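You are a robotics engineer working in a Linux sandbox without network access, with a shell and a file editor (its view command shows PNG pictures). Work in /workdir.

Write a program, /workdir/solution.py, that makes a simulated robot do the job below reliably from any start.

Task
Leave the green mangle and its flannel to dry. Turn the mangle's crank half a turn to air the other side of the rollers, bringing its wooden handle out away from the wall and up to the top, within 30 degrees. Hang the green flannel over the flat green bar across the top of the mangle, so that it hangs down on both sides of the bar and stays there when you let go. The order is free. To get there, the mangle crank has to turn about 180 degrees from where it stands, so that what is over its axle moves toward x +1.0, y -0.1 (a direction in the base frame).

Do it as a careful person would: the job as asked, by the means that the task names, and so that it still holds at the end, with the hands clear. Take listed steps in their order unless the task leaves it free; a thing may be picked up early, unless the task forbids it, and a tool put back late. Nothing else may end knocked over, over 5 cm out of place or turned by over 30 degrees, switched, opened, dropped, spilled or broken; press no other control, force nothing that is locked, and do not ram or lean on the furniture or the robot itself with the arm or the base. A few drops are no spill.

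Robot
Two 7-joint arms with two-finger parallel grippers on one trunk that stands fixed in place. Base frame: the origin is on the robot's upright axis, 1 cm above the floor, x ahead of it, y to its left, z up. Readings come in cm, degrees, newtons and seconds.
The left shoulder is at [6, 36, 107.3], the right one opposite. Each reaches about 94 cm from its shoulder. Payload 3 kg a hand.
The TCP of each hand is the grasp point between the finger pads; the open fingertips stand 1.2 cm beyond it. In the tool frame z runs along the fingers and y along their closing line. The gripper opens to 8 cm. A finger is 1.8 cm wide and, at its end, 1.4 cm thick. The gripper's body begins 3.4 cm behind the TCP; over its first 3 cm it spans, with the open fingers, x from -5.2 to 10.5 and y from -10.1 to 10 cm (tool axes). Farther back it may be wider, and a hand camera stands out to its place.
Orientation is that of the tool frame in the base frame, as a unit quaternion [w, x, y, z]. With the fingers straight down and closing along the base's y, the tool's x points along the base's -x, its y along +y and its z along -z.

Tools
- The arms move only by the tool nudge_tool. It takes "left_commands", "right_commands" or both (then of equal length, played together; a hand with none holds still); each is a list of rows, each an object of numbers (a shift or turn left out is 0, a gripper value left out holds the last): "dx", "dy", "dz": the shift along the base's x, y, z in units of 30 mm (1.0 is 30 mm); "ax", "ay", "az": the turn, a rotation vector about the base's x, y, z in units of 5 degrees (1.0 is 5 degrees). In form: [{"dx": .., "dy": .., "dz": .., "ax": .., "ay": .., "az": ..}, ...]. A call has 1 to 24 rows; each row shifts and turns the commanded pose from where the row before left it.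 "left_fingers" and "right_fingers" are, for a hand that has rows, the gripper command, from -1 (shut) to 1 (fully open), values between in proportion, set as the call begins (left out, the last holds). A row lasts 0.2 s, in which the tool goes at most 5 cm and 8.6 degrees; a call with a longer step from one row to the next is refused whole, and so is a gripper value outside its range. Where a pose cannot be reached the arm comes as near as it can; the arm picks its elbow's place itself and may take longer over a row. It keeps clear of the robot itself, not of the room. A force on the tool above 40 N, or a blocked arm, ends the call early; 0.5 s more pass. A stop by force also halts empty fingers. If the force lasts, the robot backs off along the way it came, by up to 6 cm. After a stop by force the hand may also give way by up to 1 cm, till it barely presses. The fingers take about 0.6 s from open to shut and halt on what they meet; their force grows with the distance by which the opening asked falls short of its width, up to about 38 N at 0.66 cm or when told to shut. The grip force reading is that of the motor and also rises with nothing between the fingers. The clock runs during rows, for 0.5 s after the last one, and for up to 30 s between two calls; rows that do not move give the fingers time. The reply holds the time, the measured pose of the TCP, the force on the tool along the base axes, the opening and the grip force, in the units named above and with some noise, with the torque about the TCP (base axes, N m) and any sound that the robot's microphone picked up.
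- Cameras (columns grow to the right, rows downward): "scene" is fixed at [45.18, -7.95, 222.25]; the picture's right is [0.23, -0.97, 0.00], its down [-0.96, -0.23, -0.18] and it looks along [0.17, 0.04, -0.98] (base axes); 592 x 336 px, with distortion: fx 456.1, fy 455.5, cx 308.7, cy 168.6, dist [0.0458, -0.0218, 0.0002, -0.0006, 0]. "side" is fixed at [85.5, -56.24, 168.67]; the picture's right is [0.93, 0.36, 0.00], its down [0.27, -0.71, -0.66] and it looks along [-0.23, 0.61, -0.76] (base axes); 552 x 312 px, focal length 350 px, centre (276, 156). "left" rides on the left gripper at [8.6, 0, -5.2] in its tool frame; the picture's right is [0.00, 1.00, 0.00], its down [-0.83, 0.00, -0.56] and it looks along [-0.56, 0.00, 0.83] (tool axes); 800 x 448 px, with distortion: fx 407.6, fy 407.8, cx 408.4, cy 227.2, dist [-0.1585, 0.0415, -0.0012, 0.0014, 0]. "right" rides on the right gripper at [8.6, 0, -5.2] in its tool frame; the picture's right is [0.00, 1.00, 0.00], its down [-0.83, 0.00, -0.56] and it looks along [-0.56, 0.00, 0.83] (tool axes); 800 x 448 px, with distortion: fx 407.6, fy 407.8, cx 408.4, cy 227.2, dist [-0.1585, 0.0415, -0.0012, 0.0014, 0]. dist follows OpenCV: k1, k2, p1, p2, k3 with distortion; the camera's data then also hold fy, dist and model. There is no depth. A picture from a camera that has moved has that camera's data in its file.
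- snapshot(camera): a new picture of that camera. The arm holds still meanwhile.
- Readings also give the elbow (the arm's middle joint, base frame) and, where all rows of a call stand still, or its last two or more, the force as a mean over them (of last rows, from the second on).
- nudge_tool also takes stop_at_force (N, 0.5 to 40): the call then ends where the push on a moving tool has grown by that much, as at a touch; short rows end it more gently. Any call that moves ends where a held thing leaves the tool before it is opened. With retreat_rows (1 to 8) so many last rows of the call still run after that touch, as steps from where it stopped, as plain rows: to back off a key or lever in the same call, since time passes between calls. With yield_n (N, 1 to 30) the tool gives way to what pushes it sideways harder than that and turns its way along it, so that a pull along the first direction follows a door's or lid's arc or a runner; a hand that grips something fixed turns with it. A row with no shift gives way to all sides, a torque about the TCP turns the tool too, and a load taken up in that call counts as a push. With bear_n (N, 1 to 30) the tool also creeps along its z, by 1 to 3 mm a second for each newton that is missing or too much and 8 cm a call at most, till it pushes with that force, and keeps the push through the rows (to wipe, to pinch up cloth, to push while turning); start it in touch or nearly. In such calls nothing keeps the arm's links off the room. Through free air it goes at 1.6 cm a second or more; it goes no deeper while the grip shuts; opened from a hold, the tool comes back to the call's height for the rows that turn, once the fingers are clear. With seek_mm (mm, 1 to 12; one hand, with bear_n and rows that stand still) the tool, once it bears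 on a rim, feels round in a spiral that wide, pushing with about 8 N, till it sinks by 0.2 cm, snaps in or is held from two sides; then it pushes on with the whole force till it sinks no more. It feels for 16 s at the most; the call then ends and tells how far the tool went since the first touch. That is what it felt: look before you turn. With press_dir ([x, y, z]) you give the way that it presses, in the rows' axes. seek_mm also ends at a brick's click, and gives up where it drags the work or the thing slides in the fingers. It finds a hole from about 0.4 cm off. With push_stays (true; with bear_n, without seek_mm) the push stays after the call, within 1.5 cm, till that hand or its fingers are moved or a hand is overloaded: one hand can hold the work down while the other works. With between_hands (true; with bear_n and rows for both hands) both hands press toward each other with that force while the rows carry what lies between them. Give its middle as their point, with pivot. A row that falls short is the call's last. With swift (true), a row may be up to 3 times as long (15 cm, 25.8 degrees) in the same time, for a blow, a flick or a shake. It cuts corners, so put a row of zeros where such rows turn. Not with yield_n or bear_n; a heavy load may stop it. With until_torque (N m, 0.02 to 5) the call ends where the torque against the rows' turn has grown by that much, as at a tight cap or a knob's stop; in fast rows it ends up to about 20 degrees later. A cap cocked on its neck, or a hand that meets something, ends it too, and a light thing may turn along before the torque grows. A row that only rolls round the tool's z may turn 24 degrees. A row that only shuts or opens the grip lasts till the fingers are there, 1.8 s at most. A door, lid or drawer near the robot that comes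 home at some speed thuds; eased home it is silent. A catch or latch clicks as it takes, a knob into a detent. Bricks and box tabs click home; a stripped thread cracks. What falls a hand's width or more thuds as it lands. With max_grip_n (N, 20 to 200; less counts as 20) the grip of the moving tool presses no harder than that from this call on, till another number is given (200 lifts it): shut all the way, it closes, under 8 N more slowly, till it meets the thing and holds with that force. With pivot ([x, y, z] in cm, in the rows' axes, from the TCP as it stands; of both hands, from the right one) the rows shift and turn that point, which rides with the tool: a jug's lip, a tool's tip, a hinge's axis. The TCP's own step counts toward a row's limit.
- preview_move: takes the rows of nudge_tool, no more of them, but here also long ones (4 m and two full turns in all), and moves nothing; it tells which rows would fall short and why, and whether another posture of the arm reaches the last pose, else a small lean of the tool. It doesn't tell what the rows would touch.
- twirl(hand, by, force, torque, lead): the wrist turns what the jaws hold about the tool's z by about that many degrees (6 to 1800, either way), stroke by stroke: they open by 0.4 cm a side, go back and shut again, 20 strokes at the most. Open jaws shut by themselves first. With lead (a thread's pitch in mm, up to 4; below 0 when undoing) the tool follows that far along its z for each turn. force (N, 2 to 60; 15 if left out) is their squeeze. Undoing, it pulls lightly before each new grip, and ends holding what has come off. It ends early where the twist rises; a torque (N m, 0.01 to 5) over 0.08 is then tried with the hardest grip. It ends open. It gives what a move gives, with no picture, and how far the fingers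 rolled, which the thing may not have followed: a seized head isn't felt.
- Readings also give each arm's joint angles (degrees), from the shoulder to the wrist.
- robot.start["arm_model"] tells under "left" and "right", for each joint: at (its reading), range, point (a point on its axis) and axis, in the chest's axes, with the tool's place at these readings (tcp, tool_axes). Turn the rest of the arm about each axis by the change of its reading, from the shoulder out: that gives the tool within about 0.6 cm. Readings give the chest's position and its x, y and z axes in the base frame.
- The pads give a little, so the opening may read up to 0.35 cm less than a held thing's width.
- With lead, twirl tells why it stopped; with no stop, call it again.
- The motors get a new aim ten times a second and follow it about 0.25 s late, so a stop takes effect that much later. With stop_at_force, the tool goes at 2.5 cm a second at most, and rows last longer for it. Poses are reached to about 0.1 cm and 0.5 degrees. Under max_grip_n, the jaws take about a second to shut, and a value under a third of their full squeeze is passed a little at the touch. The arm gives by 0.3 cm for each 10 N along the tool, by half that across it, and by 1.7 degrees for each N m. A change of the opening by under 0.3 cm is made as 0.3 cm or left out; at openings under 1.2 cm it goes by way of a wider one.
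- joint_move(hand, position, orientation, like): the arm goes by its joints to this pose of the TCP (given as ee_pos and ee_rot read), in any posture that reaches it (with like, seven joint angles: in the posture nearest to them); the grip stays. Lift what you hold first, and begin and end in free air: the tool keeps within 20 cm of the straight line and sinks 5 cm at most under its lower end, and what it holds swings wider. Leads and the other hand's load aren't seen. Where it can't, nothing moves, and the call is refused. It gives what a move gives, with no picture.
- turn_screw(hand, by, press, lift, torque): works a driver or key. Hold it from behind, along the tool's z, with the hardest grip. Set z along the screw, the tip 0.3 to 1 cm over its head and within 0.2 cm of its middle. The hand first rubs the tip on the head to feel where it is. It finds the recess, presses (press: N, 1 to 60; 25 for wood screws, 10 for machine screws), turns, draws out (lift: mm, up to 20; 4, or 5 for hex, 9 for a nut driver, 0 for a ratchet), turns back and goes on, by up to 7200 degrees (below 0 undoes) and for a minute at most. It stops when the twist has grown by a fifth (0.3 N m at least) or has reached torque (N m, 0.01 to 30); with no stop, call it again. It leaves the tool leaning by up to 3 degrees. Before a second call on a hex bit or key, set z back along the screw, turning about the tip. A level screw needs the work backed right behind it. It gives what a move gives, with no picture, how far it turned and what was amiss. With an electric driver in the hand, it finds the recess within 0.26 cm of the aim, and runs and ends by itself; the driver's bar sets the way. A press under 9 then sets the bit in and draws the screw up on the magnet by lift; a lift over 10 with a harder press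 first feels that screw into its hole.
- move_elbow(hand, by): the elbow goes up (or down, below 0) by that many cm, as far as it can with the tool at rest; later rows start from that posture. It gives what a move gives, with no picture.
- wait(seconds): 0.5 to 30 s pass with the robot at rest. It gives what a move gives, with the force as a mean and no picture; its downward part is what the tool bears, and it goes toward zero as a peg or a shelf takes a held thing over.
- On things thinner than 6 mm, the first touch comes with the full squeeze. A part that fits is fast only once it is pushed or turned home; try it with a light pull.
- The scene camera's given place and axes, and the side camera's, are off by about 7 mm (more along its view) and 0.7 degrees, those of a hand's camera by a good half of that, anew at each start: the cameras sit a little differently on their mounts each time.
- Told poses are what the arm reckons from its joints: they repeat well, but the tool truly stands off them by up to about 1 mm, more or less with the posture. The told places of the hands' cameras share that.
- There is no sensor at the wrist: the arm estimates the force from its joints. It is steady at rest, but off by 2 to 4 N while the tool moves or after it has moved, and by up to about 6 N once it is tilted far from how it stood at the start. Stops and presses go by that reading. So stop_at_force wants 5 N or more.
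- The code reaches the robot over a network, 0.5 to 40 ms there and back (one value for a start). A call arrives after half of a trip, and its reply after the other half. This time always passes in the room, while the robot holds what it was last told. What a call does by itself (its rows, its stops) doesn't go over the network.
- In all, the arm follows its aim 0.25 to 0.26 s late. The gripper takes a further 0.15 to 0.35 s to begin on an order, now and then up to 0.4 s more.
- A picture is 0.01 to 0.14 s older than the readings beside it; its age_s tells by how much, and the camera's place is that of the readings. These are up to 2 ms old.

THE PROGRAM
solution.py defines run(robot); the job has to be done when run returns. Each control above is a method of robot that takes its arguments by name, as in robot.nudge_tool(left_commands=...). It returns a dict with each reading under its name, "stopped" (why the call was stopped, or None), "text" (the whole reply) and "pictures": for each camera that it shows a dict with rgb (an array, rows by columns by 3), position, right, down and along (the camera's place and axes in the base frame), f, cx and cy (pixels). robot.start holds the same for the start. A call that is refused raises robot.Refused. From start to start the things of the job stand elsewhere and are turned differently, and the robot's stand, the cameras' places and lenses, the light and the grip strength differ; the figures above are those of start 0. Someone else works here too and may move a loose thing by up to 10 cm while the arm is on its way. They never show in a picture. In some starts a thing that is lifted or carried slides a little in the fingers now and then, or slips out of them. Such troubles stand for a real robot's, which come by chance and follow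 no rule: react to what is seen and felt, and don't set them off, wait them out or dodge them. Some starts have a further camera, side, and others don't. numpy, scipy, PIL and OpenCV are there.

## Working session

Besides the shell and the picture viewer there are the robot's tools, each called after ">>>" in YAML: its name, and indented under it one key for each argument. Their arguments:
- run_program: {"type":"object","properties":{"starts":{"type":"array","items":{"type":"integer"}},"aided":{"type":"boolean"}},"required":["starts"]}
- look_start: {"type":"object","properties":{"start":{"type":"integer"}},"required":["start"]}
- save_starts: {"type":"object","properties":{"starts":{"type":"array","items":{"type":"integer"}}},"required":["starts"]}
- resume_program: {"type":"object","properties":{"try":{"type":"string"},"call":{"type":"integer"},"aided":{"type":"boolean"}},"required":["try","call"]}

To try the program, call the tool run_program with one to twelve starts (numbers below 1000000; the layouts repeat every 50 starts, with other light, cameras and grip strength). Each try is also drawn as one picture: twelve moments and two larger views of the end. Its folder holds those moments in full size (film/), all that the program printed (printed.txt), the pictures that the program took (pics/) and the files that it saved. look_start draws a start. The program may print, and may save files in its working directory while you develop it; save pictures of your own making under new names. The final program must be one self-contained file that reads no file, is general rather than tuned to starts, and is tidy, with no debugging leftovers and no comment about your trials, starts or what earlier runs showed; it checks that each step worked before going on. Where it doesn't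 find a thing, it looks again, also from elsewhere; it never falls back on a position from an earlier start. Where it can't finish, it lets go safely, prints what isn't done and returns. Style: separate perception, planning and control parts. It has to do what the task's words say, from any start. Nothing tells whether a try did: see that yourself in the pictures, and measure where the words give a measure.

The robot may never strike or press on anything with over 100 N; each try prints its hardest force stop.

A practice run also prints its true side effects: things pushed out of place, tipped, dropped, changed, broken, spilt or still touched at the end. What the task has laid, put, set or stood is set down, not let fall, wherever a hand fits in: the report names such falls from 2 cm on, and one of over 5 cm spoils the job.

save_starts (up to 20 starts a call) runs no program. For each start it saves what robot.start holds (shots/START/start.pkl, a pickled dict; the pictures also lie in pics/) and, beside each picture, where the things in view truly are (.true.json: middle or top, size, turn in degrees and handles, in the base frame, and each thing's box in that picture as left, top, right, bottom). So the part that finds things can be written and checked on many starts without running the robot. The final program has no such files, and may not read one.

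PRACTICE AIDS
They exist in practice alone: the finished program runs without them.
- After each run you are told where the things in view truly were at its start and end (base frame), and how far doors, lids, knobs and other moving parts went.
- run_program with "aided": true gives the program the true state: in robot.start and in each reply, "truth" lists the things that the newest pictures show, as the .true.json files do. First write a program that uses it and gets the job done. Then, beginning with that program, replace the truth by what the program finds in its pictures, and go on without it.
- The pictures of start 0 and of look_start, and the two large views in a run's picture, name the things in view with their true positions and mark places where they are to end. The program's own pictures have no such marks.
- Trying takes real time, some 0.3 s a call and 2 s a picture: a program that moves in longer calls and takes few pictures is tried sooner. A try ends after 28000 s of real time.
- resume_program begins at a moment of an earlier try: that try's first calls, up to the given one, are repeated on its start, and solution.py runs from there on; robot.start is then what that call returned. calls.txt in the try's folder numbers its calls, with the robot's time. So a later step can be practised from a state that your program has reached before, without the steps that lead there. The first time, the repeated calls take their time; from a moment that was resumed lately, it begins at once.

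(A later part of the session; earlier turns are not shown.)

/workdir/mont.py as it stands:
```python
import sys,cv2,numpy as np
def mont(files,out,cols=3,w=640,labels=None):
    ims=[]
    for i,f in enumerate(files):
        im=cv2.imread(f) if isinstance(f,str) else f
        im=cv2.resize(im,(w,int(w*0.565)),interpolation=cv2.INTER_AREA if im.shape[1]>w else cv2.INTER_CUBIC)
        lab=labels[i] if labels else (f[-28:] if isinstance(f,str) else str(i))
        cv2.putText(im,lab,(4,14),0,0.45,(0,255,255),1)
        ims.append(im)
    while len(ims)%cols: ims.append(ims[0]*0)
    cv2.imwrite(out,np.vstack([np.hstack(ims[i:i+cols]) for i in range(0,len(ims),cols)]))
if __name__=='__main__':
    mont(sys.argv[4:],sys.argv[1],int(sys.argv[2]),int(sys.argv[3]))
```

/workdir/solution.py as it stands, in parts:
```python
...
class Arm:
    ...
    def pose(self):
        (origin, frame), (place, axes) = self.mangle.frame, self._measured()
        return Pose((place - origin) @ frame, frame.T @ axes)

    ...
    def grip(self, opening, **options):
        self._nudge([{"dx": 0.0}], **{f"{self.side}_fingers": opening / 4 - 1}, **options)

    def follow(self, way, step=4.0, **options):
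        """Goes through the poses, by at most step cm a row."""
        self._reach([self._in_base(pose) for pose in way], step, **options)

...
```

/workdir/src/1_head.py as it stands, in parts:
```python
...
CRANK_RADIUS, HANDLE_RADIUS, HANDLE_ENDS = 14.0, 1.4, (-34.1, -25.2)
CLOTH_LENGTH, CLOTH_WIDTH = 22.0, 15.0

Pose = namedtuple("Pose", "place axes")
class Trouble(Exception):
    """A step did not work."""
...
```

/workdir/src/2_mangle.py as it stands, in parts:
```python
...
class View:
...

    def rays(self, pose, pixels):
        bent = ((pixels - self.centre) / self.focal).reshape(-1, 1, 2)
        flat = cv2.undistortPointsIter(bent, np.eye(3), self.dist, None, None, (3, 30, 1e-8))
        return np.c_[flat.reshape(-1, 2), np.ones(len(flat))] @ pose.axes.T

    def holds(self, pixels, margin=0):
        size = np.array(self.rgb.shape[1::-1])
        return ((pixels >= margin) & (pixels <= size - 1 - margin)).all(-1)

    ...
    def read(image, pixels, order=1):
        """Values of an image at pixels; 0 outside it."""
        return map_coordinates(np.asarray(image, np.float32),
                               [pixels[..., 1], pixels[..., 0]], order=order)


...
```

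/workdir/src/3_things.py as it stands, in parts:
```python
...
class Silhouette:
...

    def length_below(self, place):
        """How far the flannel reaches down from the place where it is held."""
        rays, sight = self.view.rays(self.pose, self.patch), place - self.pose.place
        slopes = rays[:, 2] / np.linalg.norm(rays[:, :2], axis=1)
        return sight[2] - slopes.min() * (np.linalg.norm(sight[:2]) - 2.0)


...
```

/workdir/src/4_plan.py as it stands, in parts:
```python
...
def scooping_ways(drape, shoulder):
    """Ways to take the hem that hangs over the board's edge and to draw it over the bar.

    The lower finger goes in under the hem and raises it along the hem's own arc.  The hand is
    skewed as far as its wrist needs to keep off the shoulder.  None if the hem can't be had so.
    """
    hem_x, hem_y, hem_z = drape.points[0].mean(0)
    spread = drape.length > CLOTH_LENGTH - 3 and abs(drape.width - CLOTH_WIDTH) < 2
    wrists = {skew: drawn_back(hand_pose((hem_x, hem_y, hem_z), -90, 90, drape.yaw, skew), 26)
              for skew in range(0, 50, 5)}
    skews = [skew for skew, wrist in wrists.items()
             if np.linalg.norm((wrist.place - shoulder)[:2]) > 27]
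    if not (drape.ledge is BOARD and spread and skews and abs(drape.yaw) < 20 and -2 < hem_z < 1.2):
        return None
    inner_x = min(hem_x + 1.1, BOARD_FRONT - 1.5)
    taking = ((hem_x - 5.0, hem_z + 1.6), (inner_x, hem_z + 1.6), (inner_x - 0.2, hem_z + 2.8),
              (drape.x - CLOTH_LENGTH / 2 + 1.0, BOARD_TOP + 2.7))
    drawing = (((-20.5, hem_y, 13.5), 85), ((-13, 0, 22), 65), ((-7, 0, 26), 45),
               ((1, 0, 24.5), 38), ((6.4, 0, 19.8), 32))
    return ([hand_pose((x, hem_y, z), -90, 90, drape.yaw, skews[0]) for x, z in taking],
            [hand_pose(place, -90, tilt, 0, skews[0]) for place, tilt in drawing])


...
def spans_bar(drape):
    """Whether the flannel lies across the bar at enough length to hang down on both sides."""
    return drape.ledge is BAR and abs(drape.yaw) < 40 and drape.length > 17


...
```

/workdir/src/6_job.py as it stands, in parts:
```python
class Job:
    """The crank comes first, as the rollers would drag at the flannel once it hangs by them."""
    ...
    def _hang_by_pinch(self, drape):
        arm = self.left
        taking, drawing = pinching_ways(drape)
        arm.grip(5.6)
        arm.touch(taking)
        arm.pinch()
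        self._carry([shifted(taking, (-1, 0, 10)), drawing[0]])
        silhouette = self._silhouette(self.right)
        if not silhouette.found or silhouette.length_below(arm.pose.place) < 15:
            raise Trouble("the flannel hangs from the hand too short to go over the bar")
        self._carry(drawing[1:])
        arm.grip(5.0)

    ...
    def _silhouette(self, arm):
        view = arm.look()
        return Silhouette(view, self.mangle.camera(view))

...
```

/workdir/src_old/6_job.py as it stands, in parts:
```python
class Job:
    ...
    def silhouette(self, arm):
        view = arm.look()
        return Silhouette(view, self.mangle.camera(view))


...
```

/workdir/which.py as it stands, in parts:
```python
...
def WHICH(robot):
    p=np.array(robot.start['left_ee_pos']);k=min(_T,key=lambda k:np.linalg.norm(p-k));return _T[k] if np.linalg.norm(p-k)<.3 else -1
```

```bash
cd /workdir && grep -v "^  M\|^  d" runs/022_start102/log.txt | cut -c1-170 | sed -n '5,62p'; grep -B1 "^  L" runs/022_start{102,352}/log.txt -h | grep -v "^--"; grep -h "out of reach" runs/022_start{102,352}/log.txt | cut -c1-260 | head -4;  grep -h " D \|T flannel\| C " runs/022_start{29,16}/log.txt | uniq | cut -c1-170
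```

```text
  T flannel [-15.6   0.2   2.7] [[-24.9, -7.2, -1.0], [-5.6, -8.0, 3.1], [-4.8, 7.0, 3.1], [-25.2, 7.8, 0.4]] top 3.7
N left t 8.4 p [-11.94 -39.9   23.92] F [-0.9  0.8  1.9] w 8.0 q [-104, -48, 101, 91, -6, 107, -35] 
N left t 9.2 p [-12.02 -39.98  23.92] F [-0.6  1.1  1.7] w 8.0 q [-104, -49, 101, 91, -6, 107, -35] 
  T crank 0.0 err [-0.51  0.34  0.79] -0.37
  T flannel [-15.6   0.2   2.7] [[-24.9, -7.2, -1.0], [-5.6, -8.0, 3.1], [-4.8, 7.0, 3.1], [-25.2, 7.8, 0.4]] top 3.7
  C -0.5
N left t 12.4 p [ -3.54 -39.12 -10.4 ] F [-1.1  0.9  2.7] w 8.0 q [-121, -79, 122, 90, 9, 79, -10] 
N left t 13.5 p [ -3.56 -39.14 -10.4 ] F [-1.2  0.5  2.4] w 5.6 q [-121, -80, 122, 90, 9, 79, -10] 
N left t 15.1 p [  0.13 -31.76 -13.99] F [-1.5 -0.   1.2] w 5.6 q [-122, -81, 123, 101, 10, 66, -11] 
N left t 16.7 p [  0.17 -31.77 -13.91] F [-1.9  1.7  4. ] w 2.72 q [-122, -81, 123, 101, 10, 66, -11] 
N left t 19.2 p [ -9.4  -31.79  -9.68] F [11.9 -0.7  4.8] w 2.72 q [-127, -58, 131, 106, 11, 81, -43] 
N left t 20.5 p [ -9.41 -31.78  -9.68] F [1.1 0.7 0.1] w 4.6 q [-127, -58, 131, 106, 11, 81, -43] 
N left t 22.3 p [ -9.7 -31.8  -9.9] F [ 0.3  1.9 -0.6] w 4.6 q [-107, -72, 122, 113, 10, 70, -8] 
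N left t 23.9 p [ -9.67 -31.81  -9.8 ] F [3.  2.2 2.4] w 2.8 q [-107, -72, 122, 113, 10, 70, -8] 
N left t 26.4 p [-13.49 -31.78   0.04] F [ 8.8 -0.  -5.6] w 2.8 q [-115, -47, 122, 113, 7, 88, -43] 
N left t 27.7 p [-13.49 -31.78   0.04] F [ 0.5  0.4 -2.5] w 4.6 q [-115, -47, 122, 113, 7, 88, -43] 
N left t 29.5 p [-13.75 -31.86   0.1 ] F [-1.   2.1  1. ] w 4.6 q [-96, -61, 113, 120, 4, 77, -9] 
N left t 31.1 p [-13.83 -31.85   0.04] F [-0.5  1.5  1.2] w 2.72 q [-96, -61, 113, 121, 4, 77, -9] 
N left t 33.6 p [ -9.7 -31.8   9.9] F [-2.6  2.4 -2.2] w 2.72 q [-114, -42, 113, 108, 1, 96, -48] 
N left t 34.9 p [ -9.7  -31.81   9.89] F [-3.   0.8 -0.9] w 4.6 q [-114, -43, 113, 107, 1, 96, -48] 
N left t 36.6 p [ -9.64 -31.86  10.  ] F [-0.5  0.3 -1. ] w 4.6 q [-96, -55, 103, 119, -5, 80, -14] 
N left t 38.3 p [ -9.75 -31.9    9.91] F [-0.4 -1.9 -0.3] w 2.8 q [-96, -55, 103, 119, -5, 80, -15] 
N left t 40.8 p [  0.13 -31.86  14.23] F [-5.2  1.5  7.9] w 2.8 q [-129, -47, 115, 92, -2, 100, -57] 
N left t 42.8 p [  0.13 -31.86  14.23] F [-3.2  0.4  0.3] w 5.6 q [-129, -47, 115, 92, -2, 100, -57] 
N left t 45.2 p [-11.91 -39.92  23.97] F [0.3 0.4 0.8] w 5.6 q [-103, -68, 88, 90, 9, 108, -48] 
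N left t 46.0 p [-11.96 -40.    23.95] F [-0.2  0.7  0.8] w 5.6 q [-103, -68, 88, 90, 9, 108, -48] 
  T crank 178.5 err [-0.41 -0.13  0.27] -0.14
  T flannel [-15.6   0.2   2.7] [[-24.9, -7.2, -1.0], [-5.6, -8.0, 3.1], [-4.8, 7.0, 3.1], [-25.2, 7.8, 0.4]] top 3.7
  C 178.75
N left t 50.0 p [-14.9    2.02  30.85] F [-0.2 -2.   0.4] w 5.6 q [-62, -76, 17, 158, 3, 76, -91] 
N right t 55.1 p [-17.93 -32.05  27.12] F [-0.4 -0.8  0.1] w 8.0 q [23, 29, 41, 90, 21, 26, -143] 
  T crank 178.5 err [-0.43 -0.19  0.27] -0.18
  T flannel [-15.6   0.2   2.7] [[-24.9, -7.2, -1.0], [-5.6, -8.0, 3.1], [-4.8, 7.0, 3.1], [-25.2, 7.8, 0.4]] top 3.7
  T crank 178.5 err [-0.25 -0.18  0.2 ] -0.15
  T flannel [-15.6   0.2   2.7] [[-24.9, -7.2, -1.0], [-5.6, -8.0, 3.1], [-4.8, 7.0, 3.1], [-25.2, 7.8, 0.4]] top 3.7
  T crank 178.5 err [-0.25 -0.18  0.2 ] -0.15
  T flannel [-15.6   0.2   2.7] [[-24.9, -7.2, -1.0], [-5.6, -8.0, 3.1], [-4.8, 7.0, 3.1], [-25.2, 7.8, 0.4]] top 3.7
  D board 2 [-16.4   0.3  -3.   22.4  15.2  71.9  70. ] 0.0 [[-25.0, 0.8, -0.9], [-5.6, -0.3, 3.5]] 0.6
N left t 57.8 p [-15.09   1.97  31.  ] F [ 0.4 -0.5 -0.2] w 5.6 q [-62, -76, 17, 158, 3, 76, -91] 
N left t 61.9 p [-9.43 -0.14  8.69] F [-1.9 -0.1  0.6] w 5.6 q [-90, -52, 51, 166, 43, 62, -25] 
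N left t 64.6 p [-9.41 -0.16  4.31] F [-0.3  2.   2.9] w 5.6 q [-91, -44, 57, 168, 48, 52, -26] ["stopped in row 6 (left hand): the force on the tool changed by as much a
N left t 68.3 p [-9.41 -0.13  4.26] F [-0.8  0.7  5.9] w 0.48 q [-91, -44, 57, 168, 48, 51, -26] 
N left t 71.6 p [-12.03  -0.06  27.84] F [-0.5 -0.4 -1.4] w 0.48 q [-89, -66, 29, 150, 28, 89, -23] 
  T crank 178.5 err [-0.25 -0.18  0.2 ] -0.15
  T flannel [-15.   -1.4  22.8] [[-13.3, -6.2, 15.6], [-9.4, -5.1, 23.1], [-7.3, -1.1, 21.7], [-21.1, 3.0, 14.7]] top 28.8
  L 14.1
N left t 77.0 p [-13.37  -4.82  26.6 ] F [-0.6  0.6  0. ] w 0.48 q [-82, -67, 34, 149, 26, 91, -28] 
N left t 81.3 p [-12.97   7.87   5.82] F [-1.6 -1.5 -0.6] w 0.48 q [-98, -54, 49, 173, 46, 58, -42] 
N left t 82.4 p [-12.96   7.87   5.82] F [-1.6 -1.2 -0.9] w 3.96 q [-98, -54, 49, 173, 46, 59, -41] 
N left t 86.8 p [-15.     1.86  30.79] F [ 1.8  1.6 -0.4] w 3.96 q [-70, -78, 21, 158, 9, 77, -97] 
  T crank 178.5 err [-0.25 -0.18  0.2 ] -0.15
  T flannel [-16.7   3.3   3.9] [[-15.6, -1.4, 3.1], [-8.9, 1.8, 3.1], [-9.0, 4.1, 3.1], [-24.6, 0.4, -0.4]] top 6.8
  T crank 178.5 err [-0.25 -0.18  0.2 ] -0.15
  T flannel [-16.7   3.3   3.9] [[-15.6, -1.4, 3.1], [-8.9, 1.8, 3.1], [-9.0, 4.1, 3.1], [-24.6, 0.4, -0.4]] top 6.8
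  D board 2 [-16.9   3.4  35.5  18.4   9.6  76.   70. ] 0.108 [[-23.4, -1.7, 1.7], [-9.7, 8.6, 3.5]] 0.6
N left t 89.0 p [-15.03   1.87  30.82] F [ 1.8  1.6 -0.5] w 5.56 q [-70, -78, 21, 158, 9, 77, -97] 
N left t 93.2 p [-12.72   6.27   8.68] F [-1.4 -0.1  0.3] w 5.56 q [-97, -60, 47, 171, 44, 66, -38] 
N left t 95.8 p [-12.63   6.26   4.4 ] F [-0.8 -1.   2.3] w 5.56 q [-97, -52, 54, 173, 50, 56, -40] ["stopped in row 6 (left hand): the force on the tool changed by as mu
  T flannel [-15.   -1.4  22.8] [[-13.3, -6.2, 15.6], [-9.4, -5.1, 23.1], [-7.3, -1.1, 21.7], [-21.1, 3.0, 14.7]] top 28.8
  L 14.1
  T flannel [-15.7  -0.8  26.1] [[-15.2, -3.3, 19.7], [-8.7, -2.7, 25.0], [-8.9, -0.9, 26.8], [-22.9, -1.1, 20.7]] top 30.0
  L 8.2
  T flannel [-15.3   0.   24.7] [[-16.3, -3.9, 17.1], [-8.8, -2.9, 24.2], [-9.1, -0.6, 26.1], [-19.4, 2.5, 17.5]] top 29.5
  L 11.2
  T flannel [-15.3  -0.9  25.5] [[-19.3, -3.9, 18.7], [-7.9, -3.3, 25.2], [-8.3, -0.4, 26.6], [-21.2, 0.7, 19.3]] top 29.8
  L 9.3
  T flannel [-14.2  -2.2  25.3] [[-10.1, -5.6, 19.4], [-8.8, -3.7, 25.8], [-8.6, -1.3, 26.7], [-20.8, -3.5, 18.1]] top 29.9
  L 10.3
  T flannel [-15.1  -0.4  21.8] [[-21.7, -3.0, 13.5], [-7.1, -1.4, 21.1], [-7.0, -0.2, 21.6], [-19.4, 2.9, 14.4]] top 28.4
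  L 14.1
  T flannel [-15.6   0.6  24.7] [[-23.1, 0.9, 17.5], [-8.6, -3.1, 24.3], [-8.2, -1.4, 25.8], [-18.1, 4.3, 18.3]] top 29.3
  L 4.5
  T flannel [-15.4  -0.8  23.5] [[-22.9, -6.6, 17.1], [-8.5, -2.4, 24.9], [-10.3, -0.3, 26.6], [-15.5, 1.7, 14.8]] top 29.4
  L 12.3
  T flannel [-15.2  -1.2  23.7] [[-19.8, -5.6, 16.8], [-9.0, -2.9, 24.2], [-9.4, -0.4, 26.1], [-14.9, -4.1, 15.5]] top 28.5
  L 12.0
  T flannel [-15.1  -0.3  22.8] [[-18.0, -4.0, 14.8], [-8.9, -3.3, 25.3], [-8.6, -0.7, 26.6], [-15.0, -0.6, 13.4]] top 28.7
  L 13.7
  T flannel [-12.2   0.3  20.4] [[-13.0, -2.2, 25.5], [-15.7, -6.9, 25.8], [-12.6, -5.5, 12.8], [-15.1, 2.2, 13.4]] top 28.0
  L 16.1
  T flannel [-14.7   1.9  17.5] [[-17.4, -1.9, 25.6], [-19.9, 0.2, 7.2], [-19.6, 8.5, 9.9], [-10.5, 5.9, 27.1]] top 28.1
  L 18.5
N left t 157.1 p [-13.89   8.5    4.69] F [ 0.1 -0.4  2.5] w 5.6 q [-109, -64, 61, 173, 58, 68, -51] ['left hand out of reach, approached as far as the arm can: row 6 (row 6: the arm would meet the other arm; short by 0.9 cm and 0.0 degrees)', "stopped in row 
N left t 217.6 p [-16.85   0.54   7.92] F [-1.7  1.2  0.5] w 5.6 q [-99, -99, 64, 174, 64, 102, -42] ['left hand out of reach, approached as far as the arm can: row 2 (row 2: joint 2, 4 at its end (1 is at the shoulder); short by 1.0 cm and 0.0 degrees)']
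N left t 228.7 p [-17.08   0.55   8.46] F [-1.3  0.1  0.6] w 5.6 q [-100, -99, 62, 174, 63, 102, -42] ['left hand out of reach, approached as far as the arm can: row 1 (row 1: joint 2, 4 at its end (1 is at the shoulder); short by 0.5 cm and 0.0 degrees)']
N left t 229.6 p [-17.38   0.51  11.39] F [-0.1  0.4 -2.1] w 5.6 q [-99, -95, 54, 172, 55, 100, -40] ["left hand out of reach, approached as far as the arm can: row 2 (row 2: the arm would meet the robot's body; short by 2.9 cm and 0.0 degrees)"]
  T flannel [-15.7   0.1   2.7] [[-24.9, -7.2, -1.1], [-5.6, -8.0, 3.1], [-4.9, 7.0, 3.1], [-25.3, 7.6, 0.4]] top 3.7
  C -0.75
  T flannel [-15.7   0.1   2.7] [[-24.9, -7.2, -1.1], [-5.6, -8.0, 3.1], [-4.9, 7.0, 3.1], [-25.3, 7.6, 0.4]] top 3.7
  C 179.75
  T flannel [-15.7   0.1   2.7] [[-24.9, -7.2, -1.1], [-5.6, -8.0, 3.1], [-4.9, 7.0, 3.1], [-25.3, 7.6, 0.4]] top 3.7
  D board 2 [-16.3   0.2  -1.9  22.3  15.1  72.7  70. ] 0.0 [[-24.9, 0.5, -0.7], [-5.5, -0.2, 3.5]] 0.7
  T flannel [-15.7   0.1   2.7] [[-24.9, -7.2, -1.1], [-5.6, -8.0, 3.1], [-4.9, 7.0, 3.1], [-25.3, 7.6, 0.4]] top 3.7
  D board 2 [-16.1  -0.2  -1.7  21.8  15.   72.7  70. ] 0.003 [[-24.8, 0.1, -0.3], [-5.6, -0.5, 3.5]] 0.7
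  T flannel [ 0.1  0.6 13.4] [[5.8, -7.7, 10.3], [-4.0, -6.6, 8.2], [-4.6, 8.0, 8.6], [5.2, 7.3, 9.9]] top 16.9
  D bar 2 [ 0.2  0.8 -1.7 21.7 15.3 93.4 65.6] 0.015 [[-4.7, 1.1, 9.6], [7.3, 0.5, 10.0]] 0.5
  T flannel [ 0.1  0.6 13.4] [[5.8, -7.7, 10.3], [-4.0, -6.6, 8.2], [-4.6, 8.0, 8.6], [5.2, 7.3, 9.9]] top 16.9
  D bar 4 [-0.   0.9 -0.  21.2 15.1 92.9 82. ] 0.017 [[-4.7, 0.9, 9.6], [5.5, 0.9, 9.7]] 0.8
  T flannel [-15.8   0.2   2.6] [[-25.0, -7.2, -1.1], [-5.7, -8.0, 3.1], [-4.9, 7.0, 3.1], [-25.3, 7.7, 0.3]] top 3.6
  C -1.0
  T flannel [-15.8   0.2   2.6] [[-25.0, -7.2, -1.1], [-5.7, -8.0, 3.1], [-4.9, 7.0, 3.1], [-25.3, 7.7, 0.3]] top 3.6
  C 177.5
  T flannel [-15.8   0.2   2.6] [[-25.0, -7.2, -1.1], [-5.7, -8.0, 3.1], [-4.9, 7.0, 3.1], [-25.3, 7.7, 0.3]] top 3.6
  D board 2 [-16.2   0.2  -1.9  22.1  15.1  72.8  70. ] 0.0 [[-24.9, 0.5, -0.5], [-5.5, -0.2, 3.5]] 0.7
  T flannel [-15.8   0.2   2.6] [[-25.0, -7.2, -1.1], [-5.7, -8.0, 3.1], [-4.9, 7.0, 3.1], [-25.3, 7.7, 0.3]] top 3.6
  D board 2 [-16.1  -0.1  -2.   21.9  15.1  72.2  70. ] 0.003 [[-24.8, 0.2, -0.4], [-5.5, -0.5, 3.5]] 0.6
  T flannel [ 0.1  0.9 13.3] [[5.8, -7.3, 10.3], [-4.1, -6.3, 8.1], [-4.7, 8.4, 8.6], [5.1, 7.5, 9.8]] top 16.8
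  D bar 2 [-0.5  1.  -1.1 21.3 15.2 95.2 62.8] 0.022 [[-4.4, 1.3, 9.0], [7.1, 0.8, 11.0]] 0.5
  T flannel [ 0.1  0.9 13.3] [[5.8, -7.3, 10.3], [-4.1, -6.3, 8.1], [-4.7, 8.4, 8.6], [5.1, 7.5, 9.8]] top 16.8
  D bar 4 [-0.2  1.2 -0.1 20.9 15.1 93.9 81.5] 0.004 [[-4.6, 1.2, 9.5], [5.5, 1.2, 10.0]] 0.7
```

```bash
cd /workdir && python mont.py v/m.png 4 480 $(ls runs/022_start352/pics/*t.png | sed -n '3,22p')
```

```text
(no output)
```

View /workdir/v/m.png

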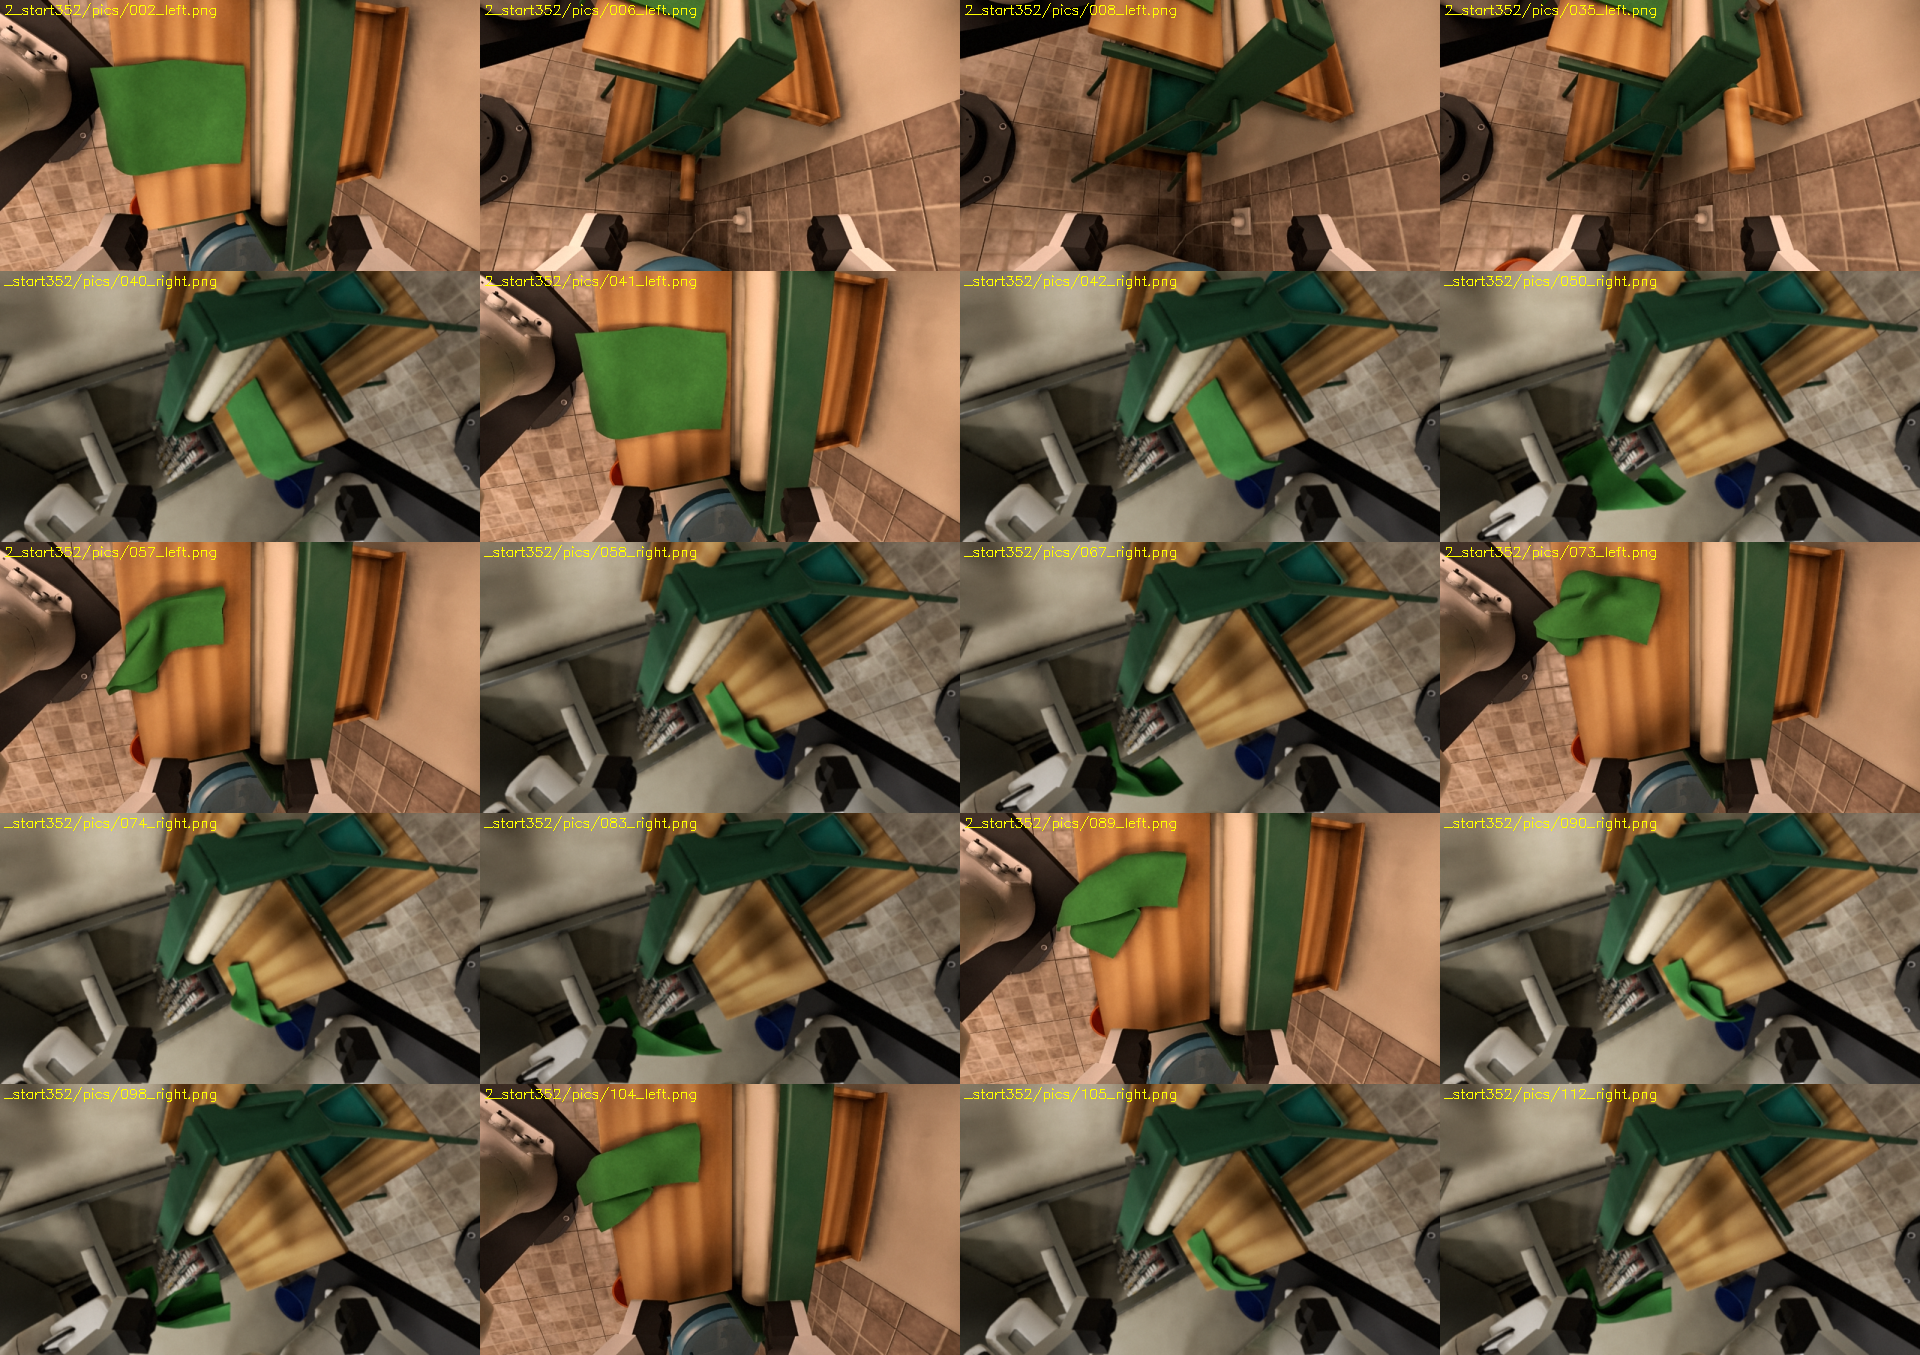

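```bash
cd /workdir && grep "N left" runs/022_start29/log.txt | cut -c1-140 | tail -9; python - <<'E'
s=open('src/3_things.py').read()
a=s.index('\n    def length_below');b=s.index('\n\nLedge = ')
s=s[:a]+s[b:]
open('src/3_things.py','w').write(s)
s=open('src/2_mangle.py').read()
a=s.index('    def rays(');b=s.index('    def holds(')
s=s[:a]+s[b:]
open('src/2_mangle.py','w').write(s)
s=open('src/6_job.py').read()
s=s.replace('''        silhouette = self._silhouette(self.right)
        if not silhouette.found or silhouette.length_below(arm.pose.place) < 15:
            raise Trouble("the flannel hangs from the hand too short to go over the bar")
''','''        if max(drape.length, drape.width) < LENGTH_TO_HANG:
            raise Trouble("the flannel is bunched up and has to be laid out first")
''')
open('src/6_job.py','w').write(s)
s=open('src/4_plan.py').read()
s=s.replace("drape.length > 17","drape.length > LENGTH_TO_HANG").replace("((6.4, 0, 19.8), 32)","((7, 0, 19.6), 34)")
open('src/4_plan.py','w').write(s)
s=open('src/1_head.py').read()
s=s.replace("CLOTH_LENGTH, CLOTH_WIDTH = 22.0, 15.0","CLOTH_LENGTH, CLOTH_WIDTH, LENGTH_TO_HANG = 22.0, 15.0, 16.5")
open('src/1_head.py','w').write(s)
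s=open('dbg.py').read()
a=s.index('_l=Sil');b=s.index('_mf=')
open('dbg.py','w').write(s[:a]+s[b:])
E
cat > inj.py <<'E'
_cy=Job._carry;_done=[]
def _carry(s,way):
    n=WHICH(s.robot)
    if _done or n>=100: return _cy(s,way)
    _done.append(1)
    full=[s.left.pose]+list(way);t=[0.5,1,1.4,1.8,2.2,2.6,3,3.4,3.8,4.4][n%10]
    i=int(t);f=t-i;a,b=full[i],full[i+1]
    mid=Pose(a.place+f*(b.place-a.place),Rotation.from_rotvec(f*Rotation.from_matrix(b.axes@a.axes.T).as_rotvec()).as_matrix()@a.axes)
    s.left.follow(full[1:i+1]+[mid],1.8);s.left.grip(1.5);s.left.grip(0)
    raise Trouble("injected slip")
Job._carry=_carry
E
sh build.sh; cat dbg.py which.py inj.py >> solution.py; python -c "import solution"
```

```text
N left t 59.1 p [-29.99   0.54   0.93] F [ 0.1  2.  -0.8] w 6.98 q [22, 17, 17, 152, -150, 82, 80] 
N left t 62.5 p [-26.13   0.14   5.6 ] F [-0.6  2.9 -0.8] w 6.98 q [20, 12, 16, 147, -152, 72, 77] 
N left t 64.0 p [-26.19   0.12   5.58] F [-0.9  2.7 -1.1] w 0.27 q [21, 12, 16, 148, -152, 72, 77] 
N left t 69.4 p [ 2.29 -0.02 23.34] F [-0.5  0.9 -0.7] w 0.27 q [8, 36, 21, 72, -31, 41, -58] 
N left t 70.5 p [ 6.36 -0.03 20.03] F [-0.   1.1 -0.5] w 0.27 q [12, 52, 20, 49, -29, 52, -64] 
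N left t 71.6 p [ 6.39 -0.05 19.78] F [ 0.6  1.1 -0.6] w 1.99 q [12, 52, 20, 49, -29, 52, -64] 
N left t 74.2 p [-15.     2.14  30.93] F [-0.5  2.3  0. ] w 1.99 q [9, 10, 22, 92, -27, 69, -57] 
N left t 78.5 p [-11.95  -0.05  26.  ] F [-0.4 -0.9 -0.4] w 1.99 q [12, 19, 15, 84, -9, 69, 22] 
N left t 81.7 p [-15.06   2.02  31.01] F [-1.8  0.4 -1.2] w 1.99 q [10, 10, 21, 92, -27, 69, -57] 
```

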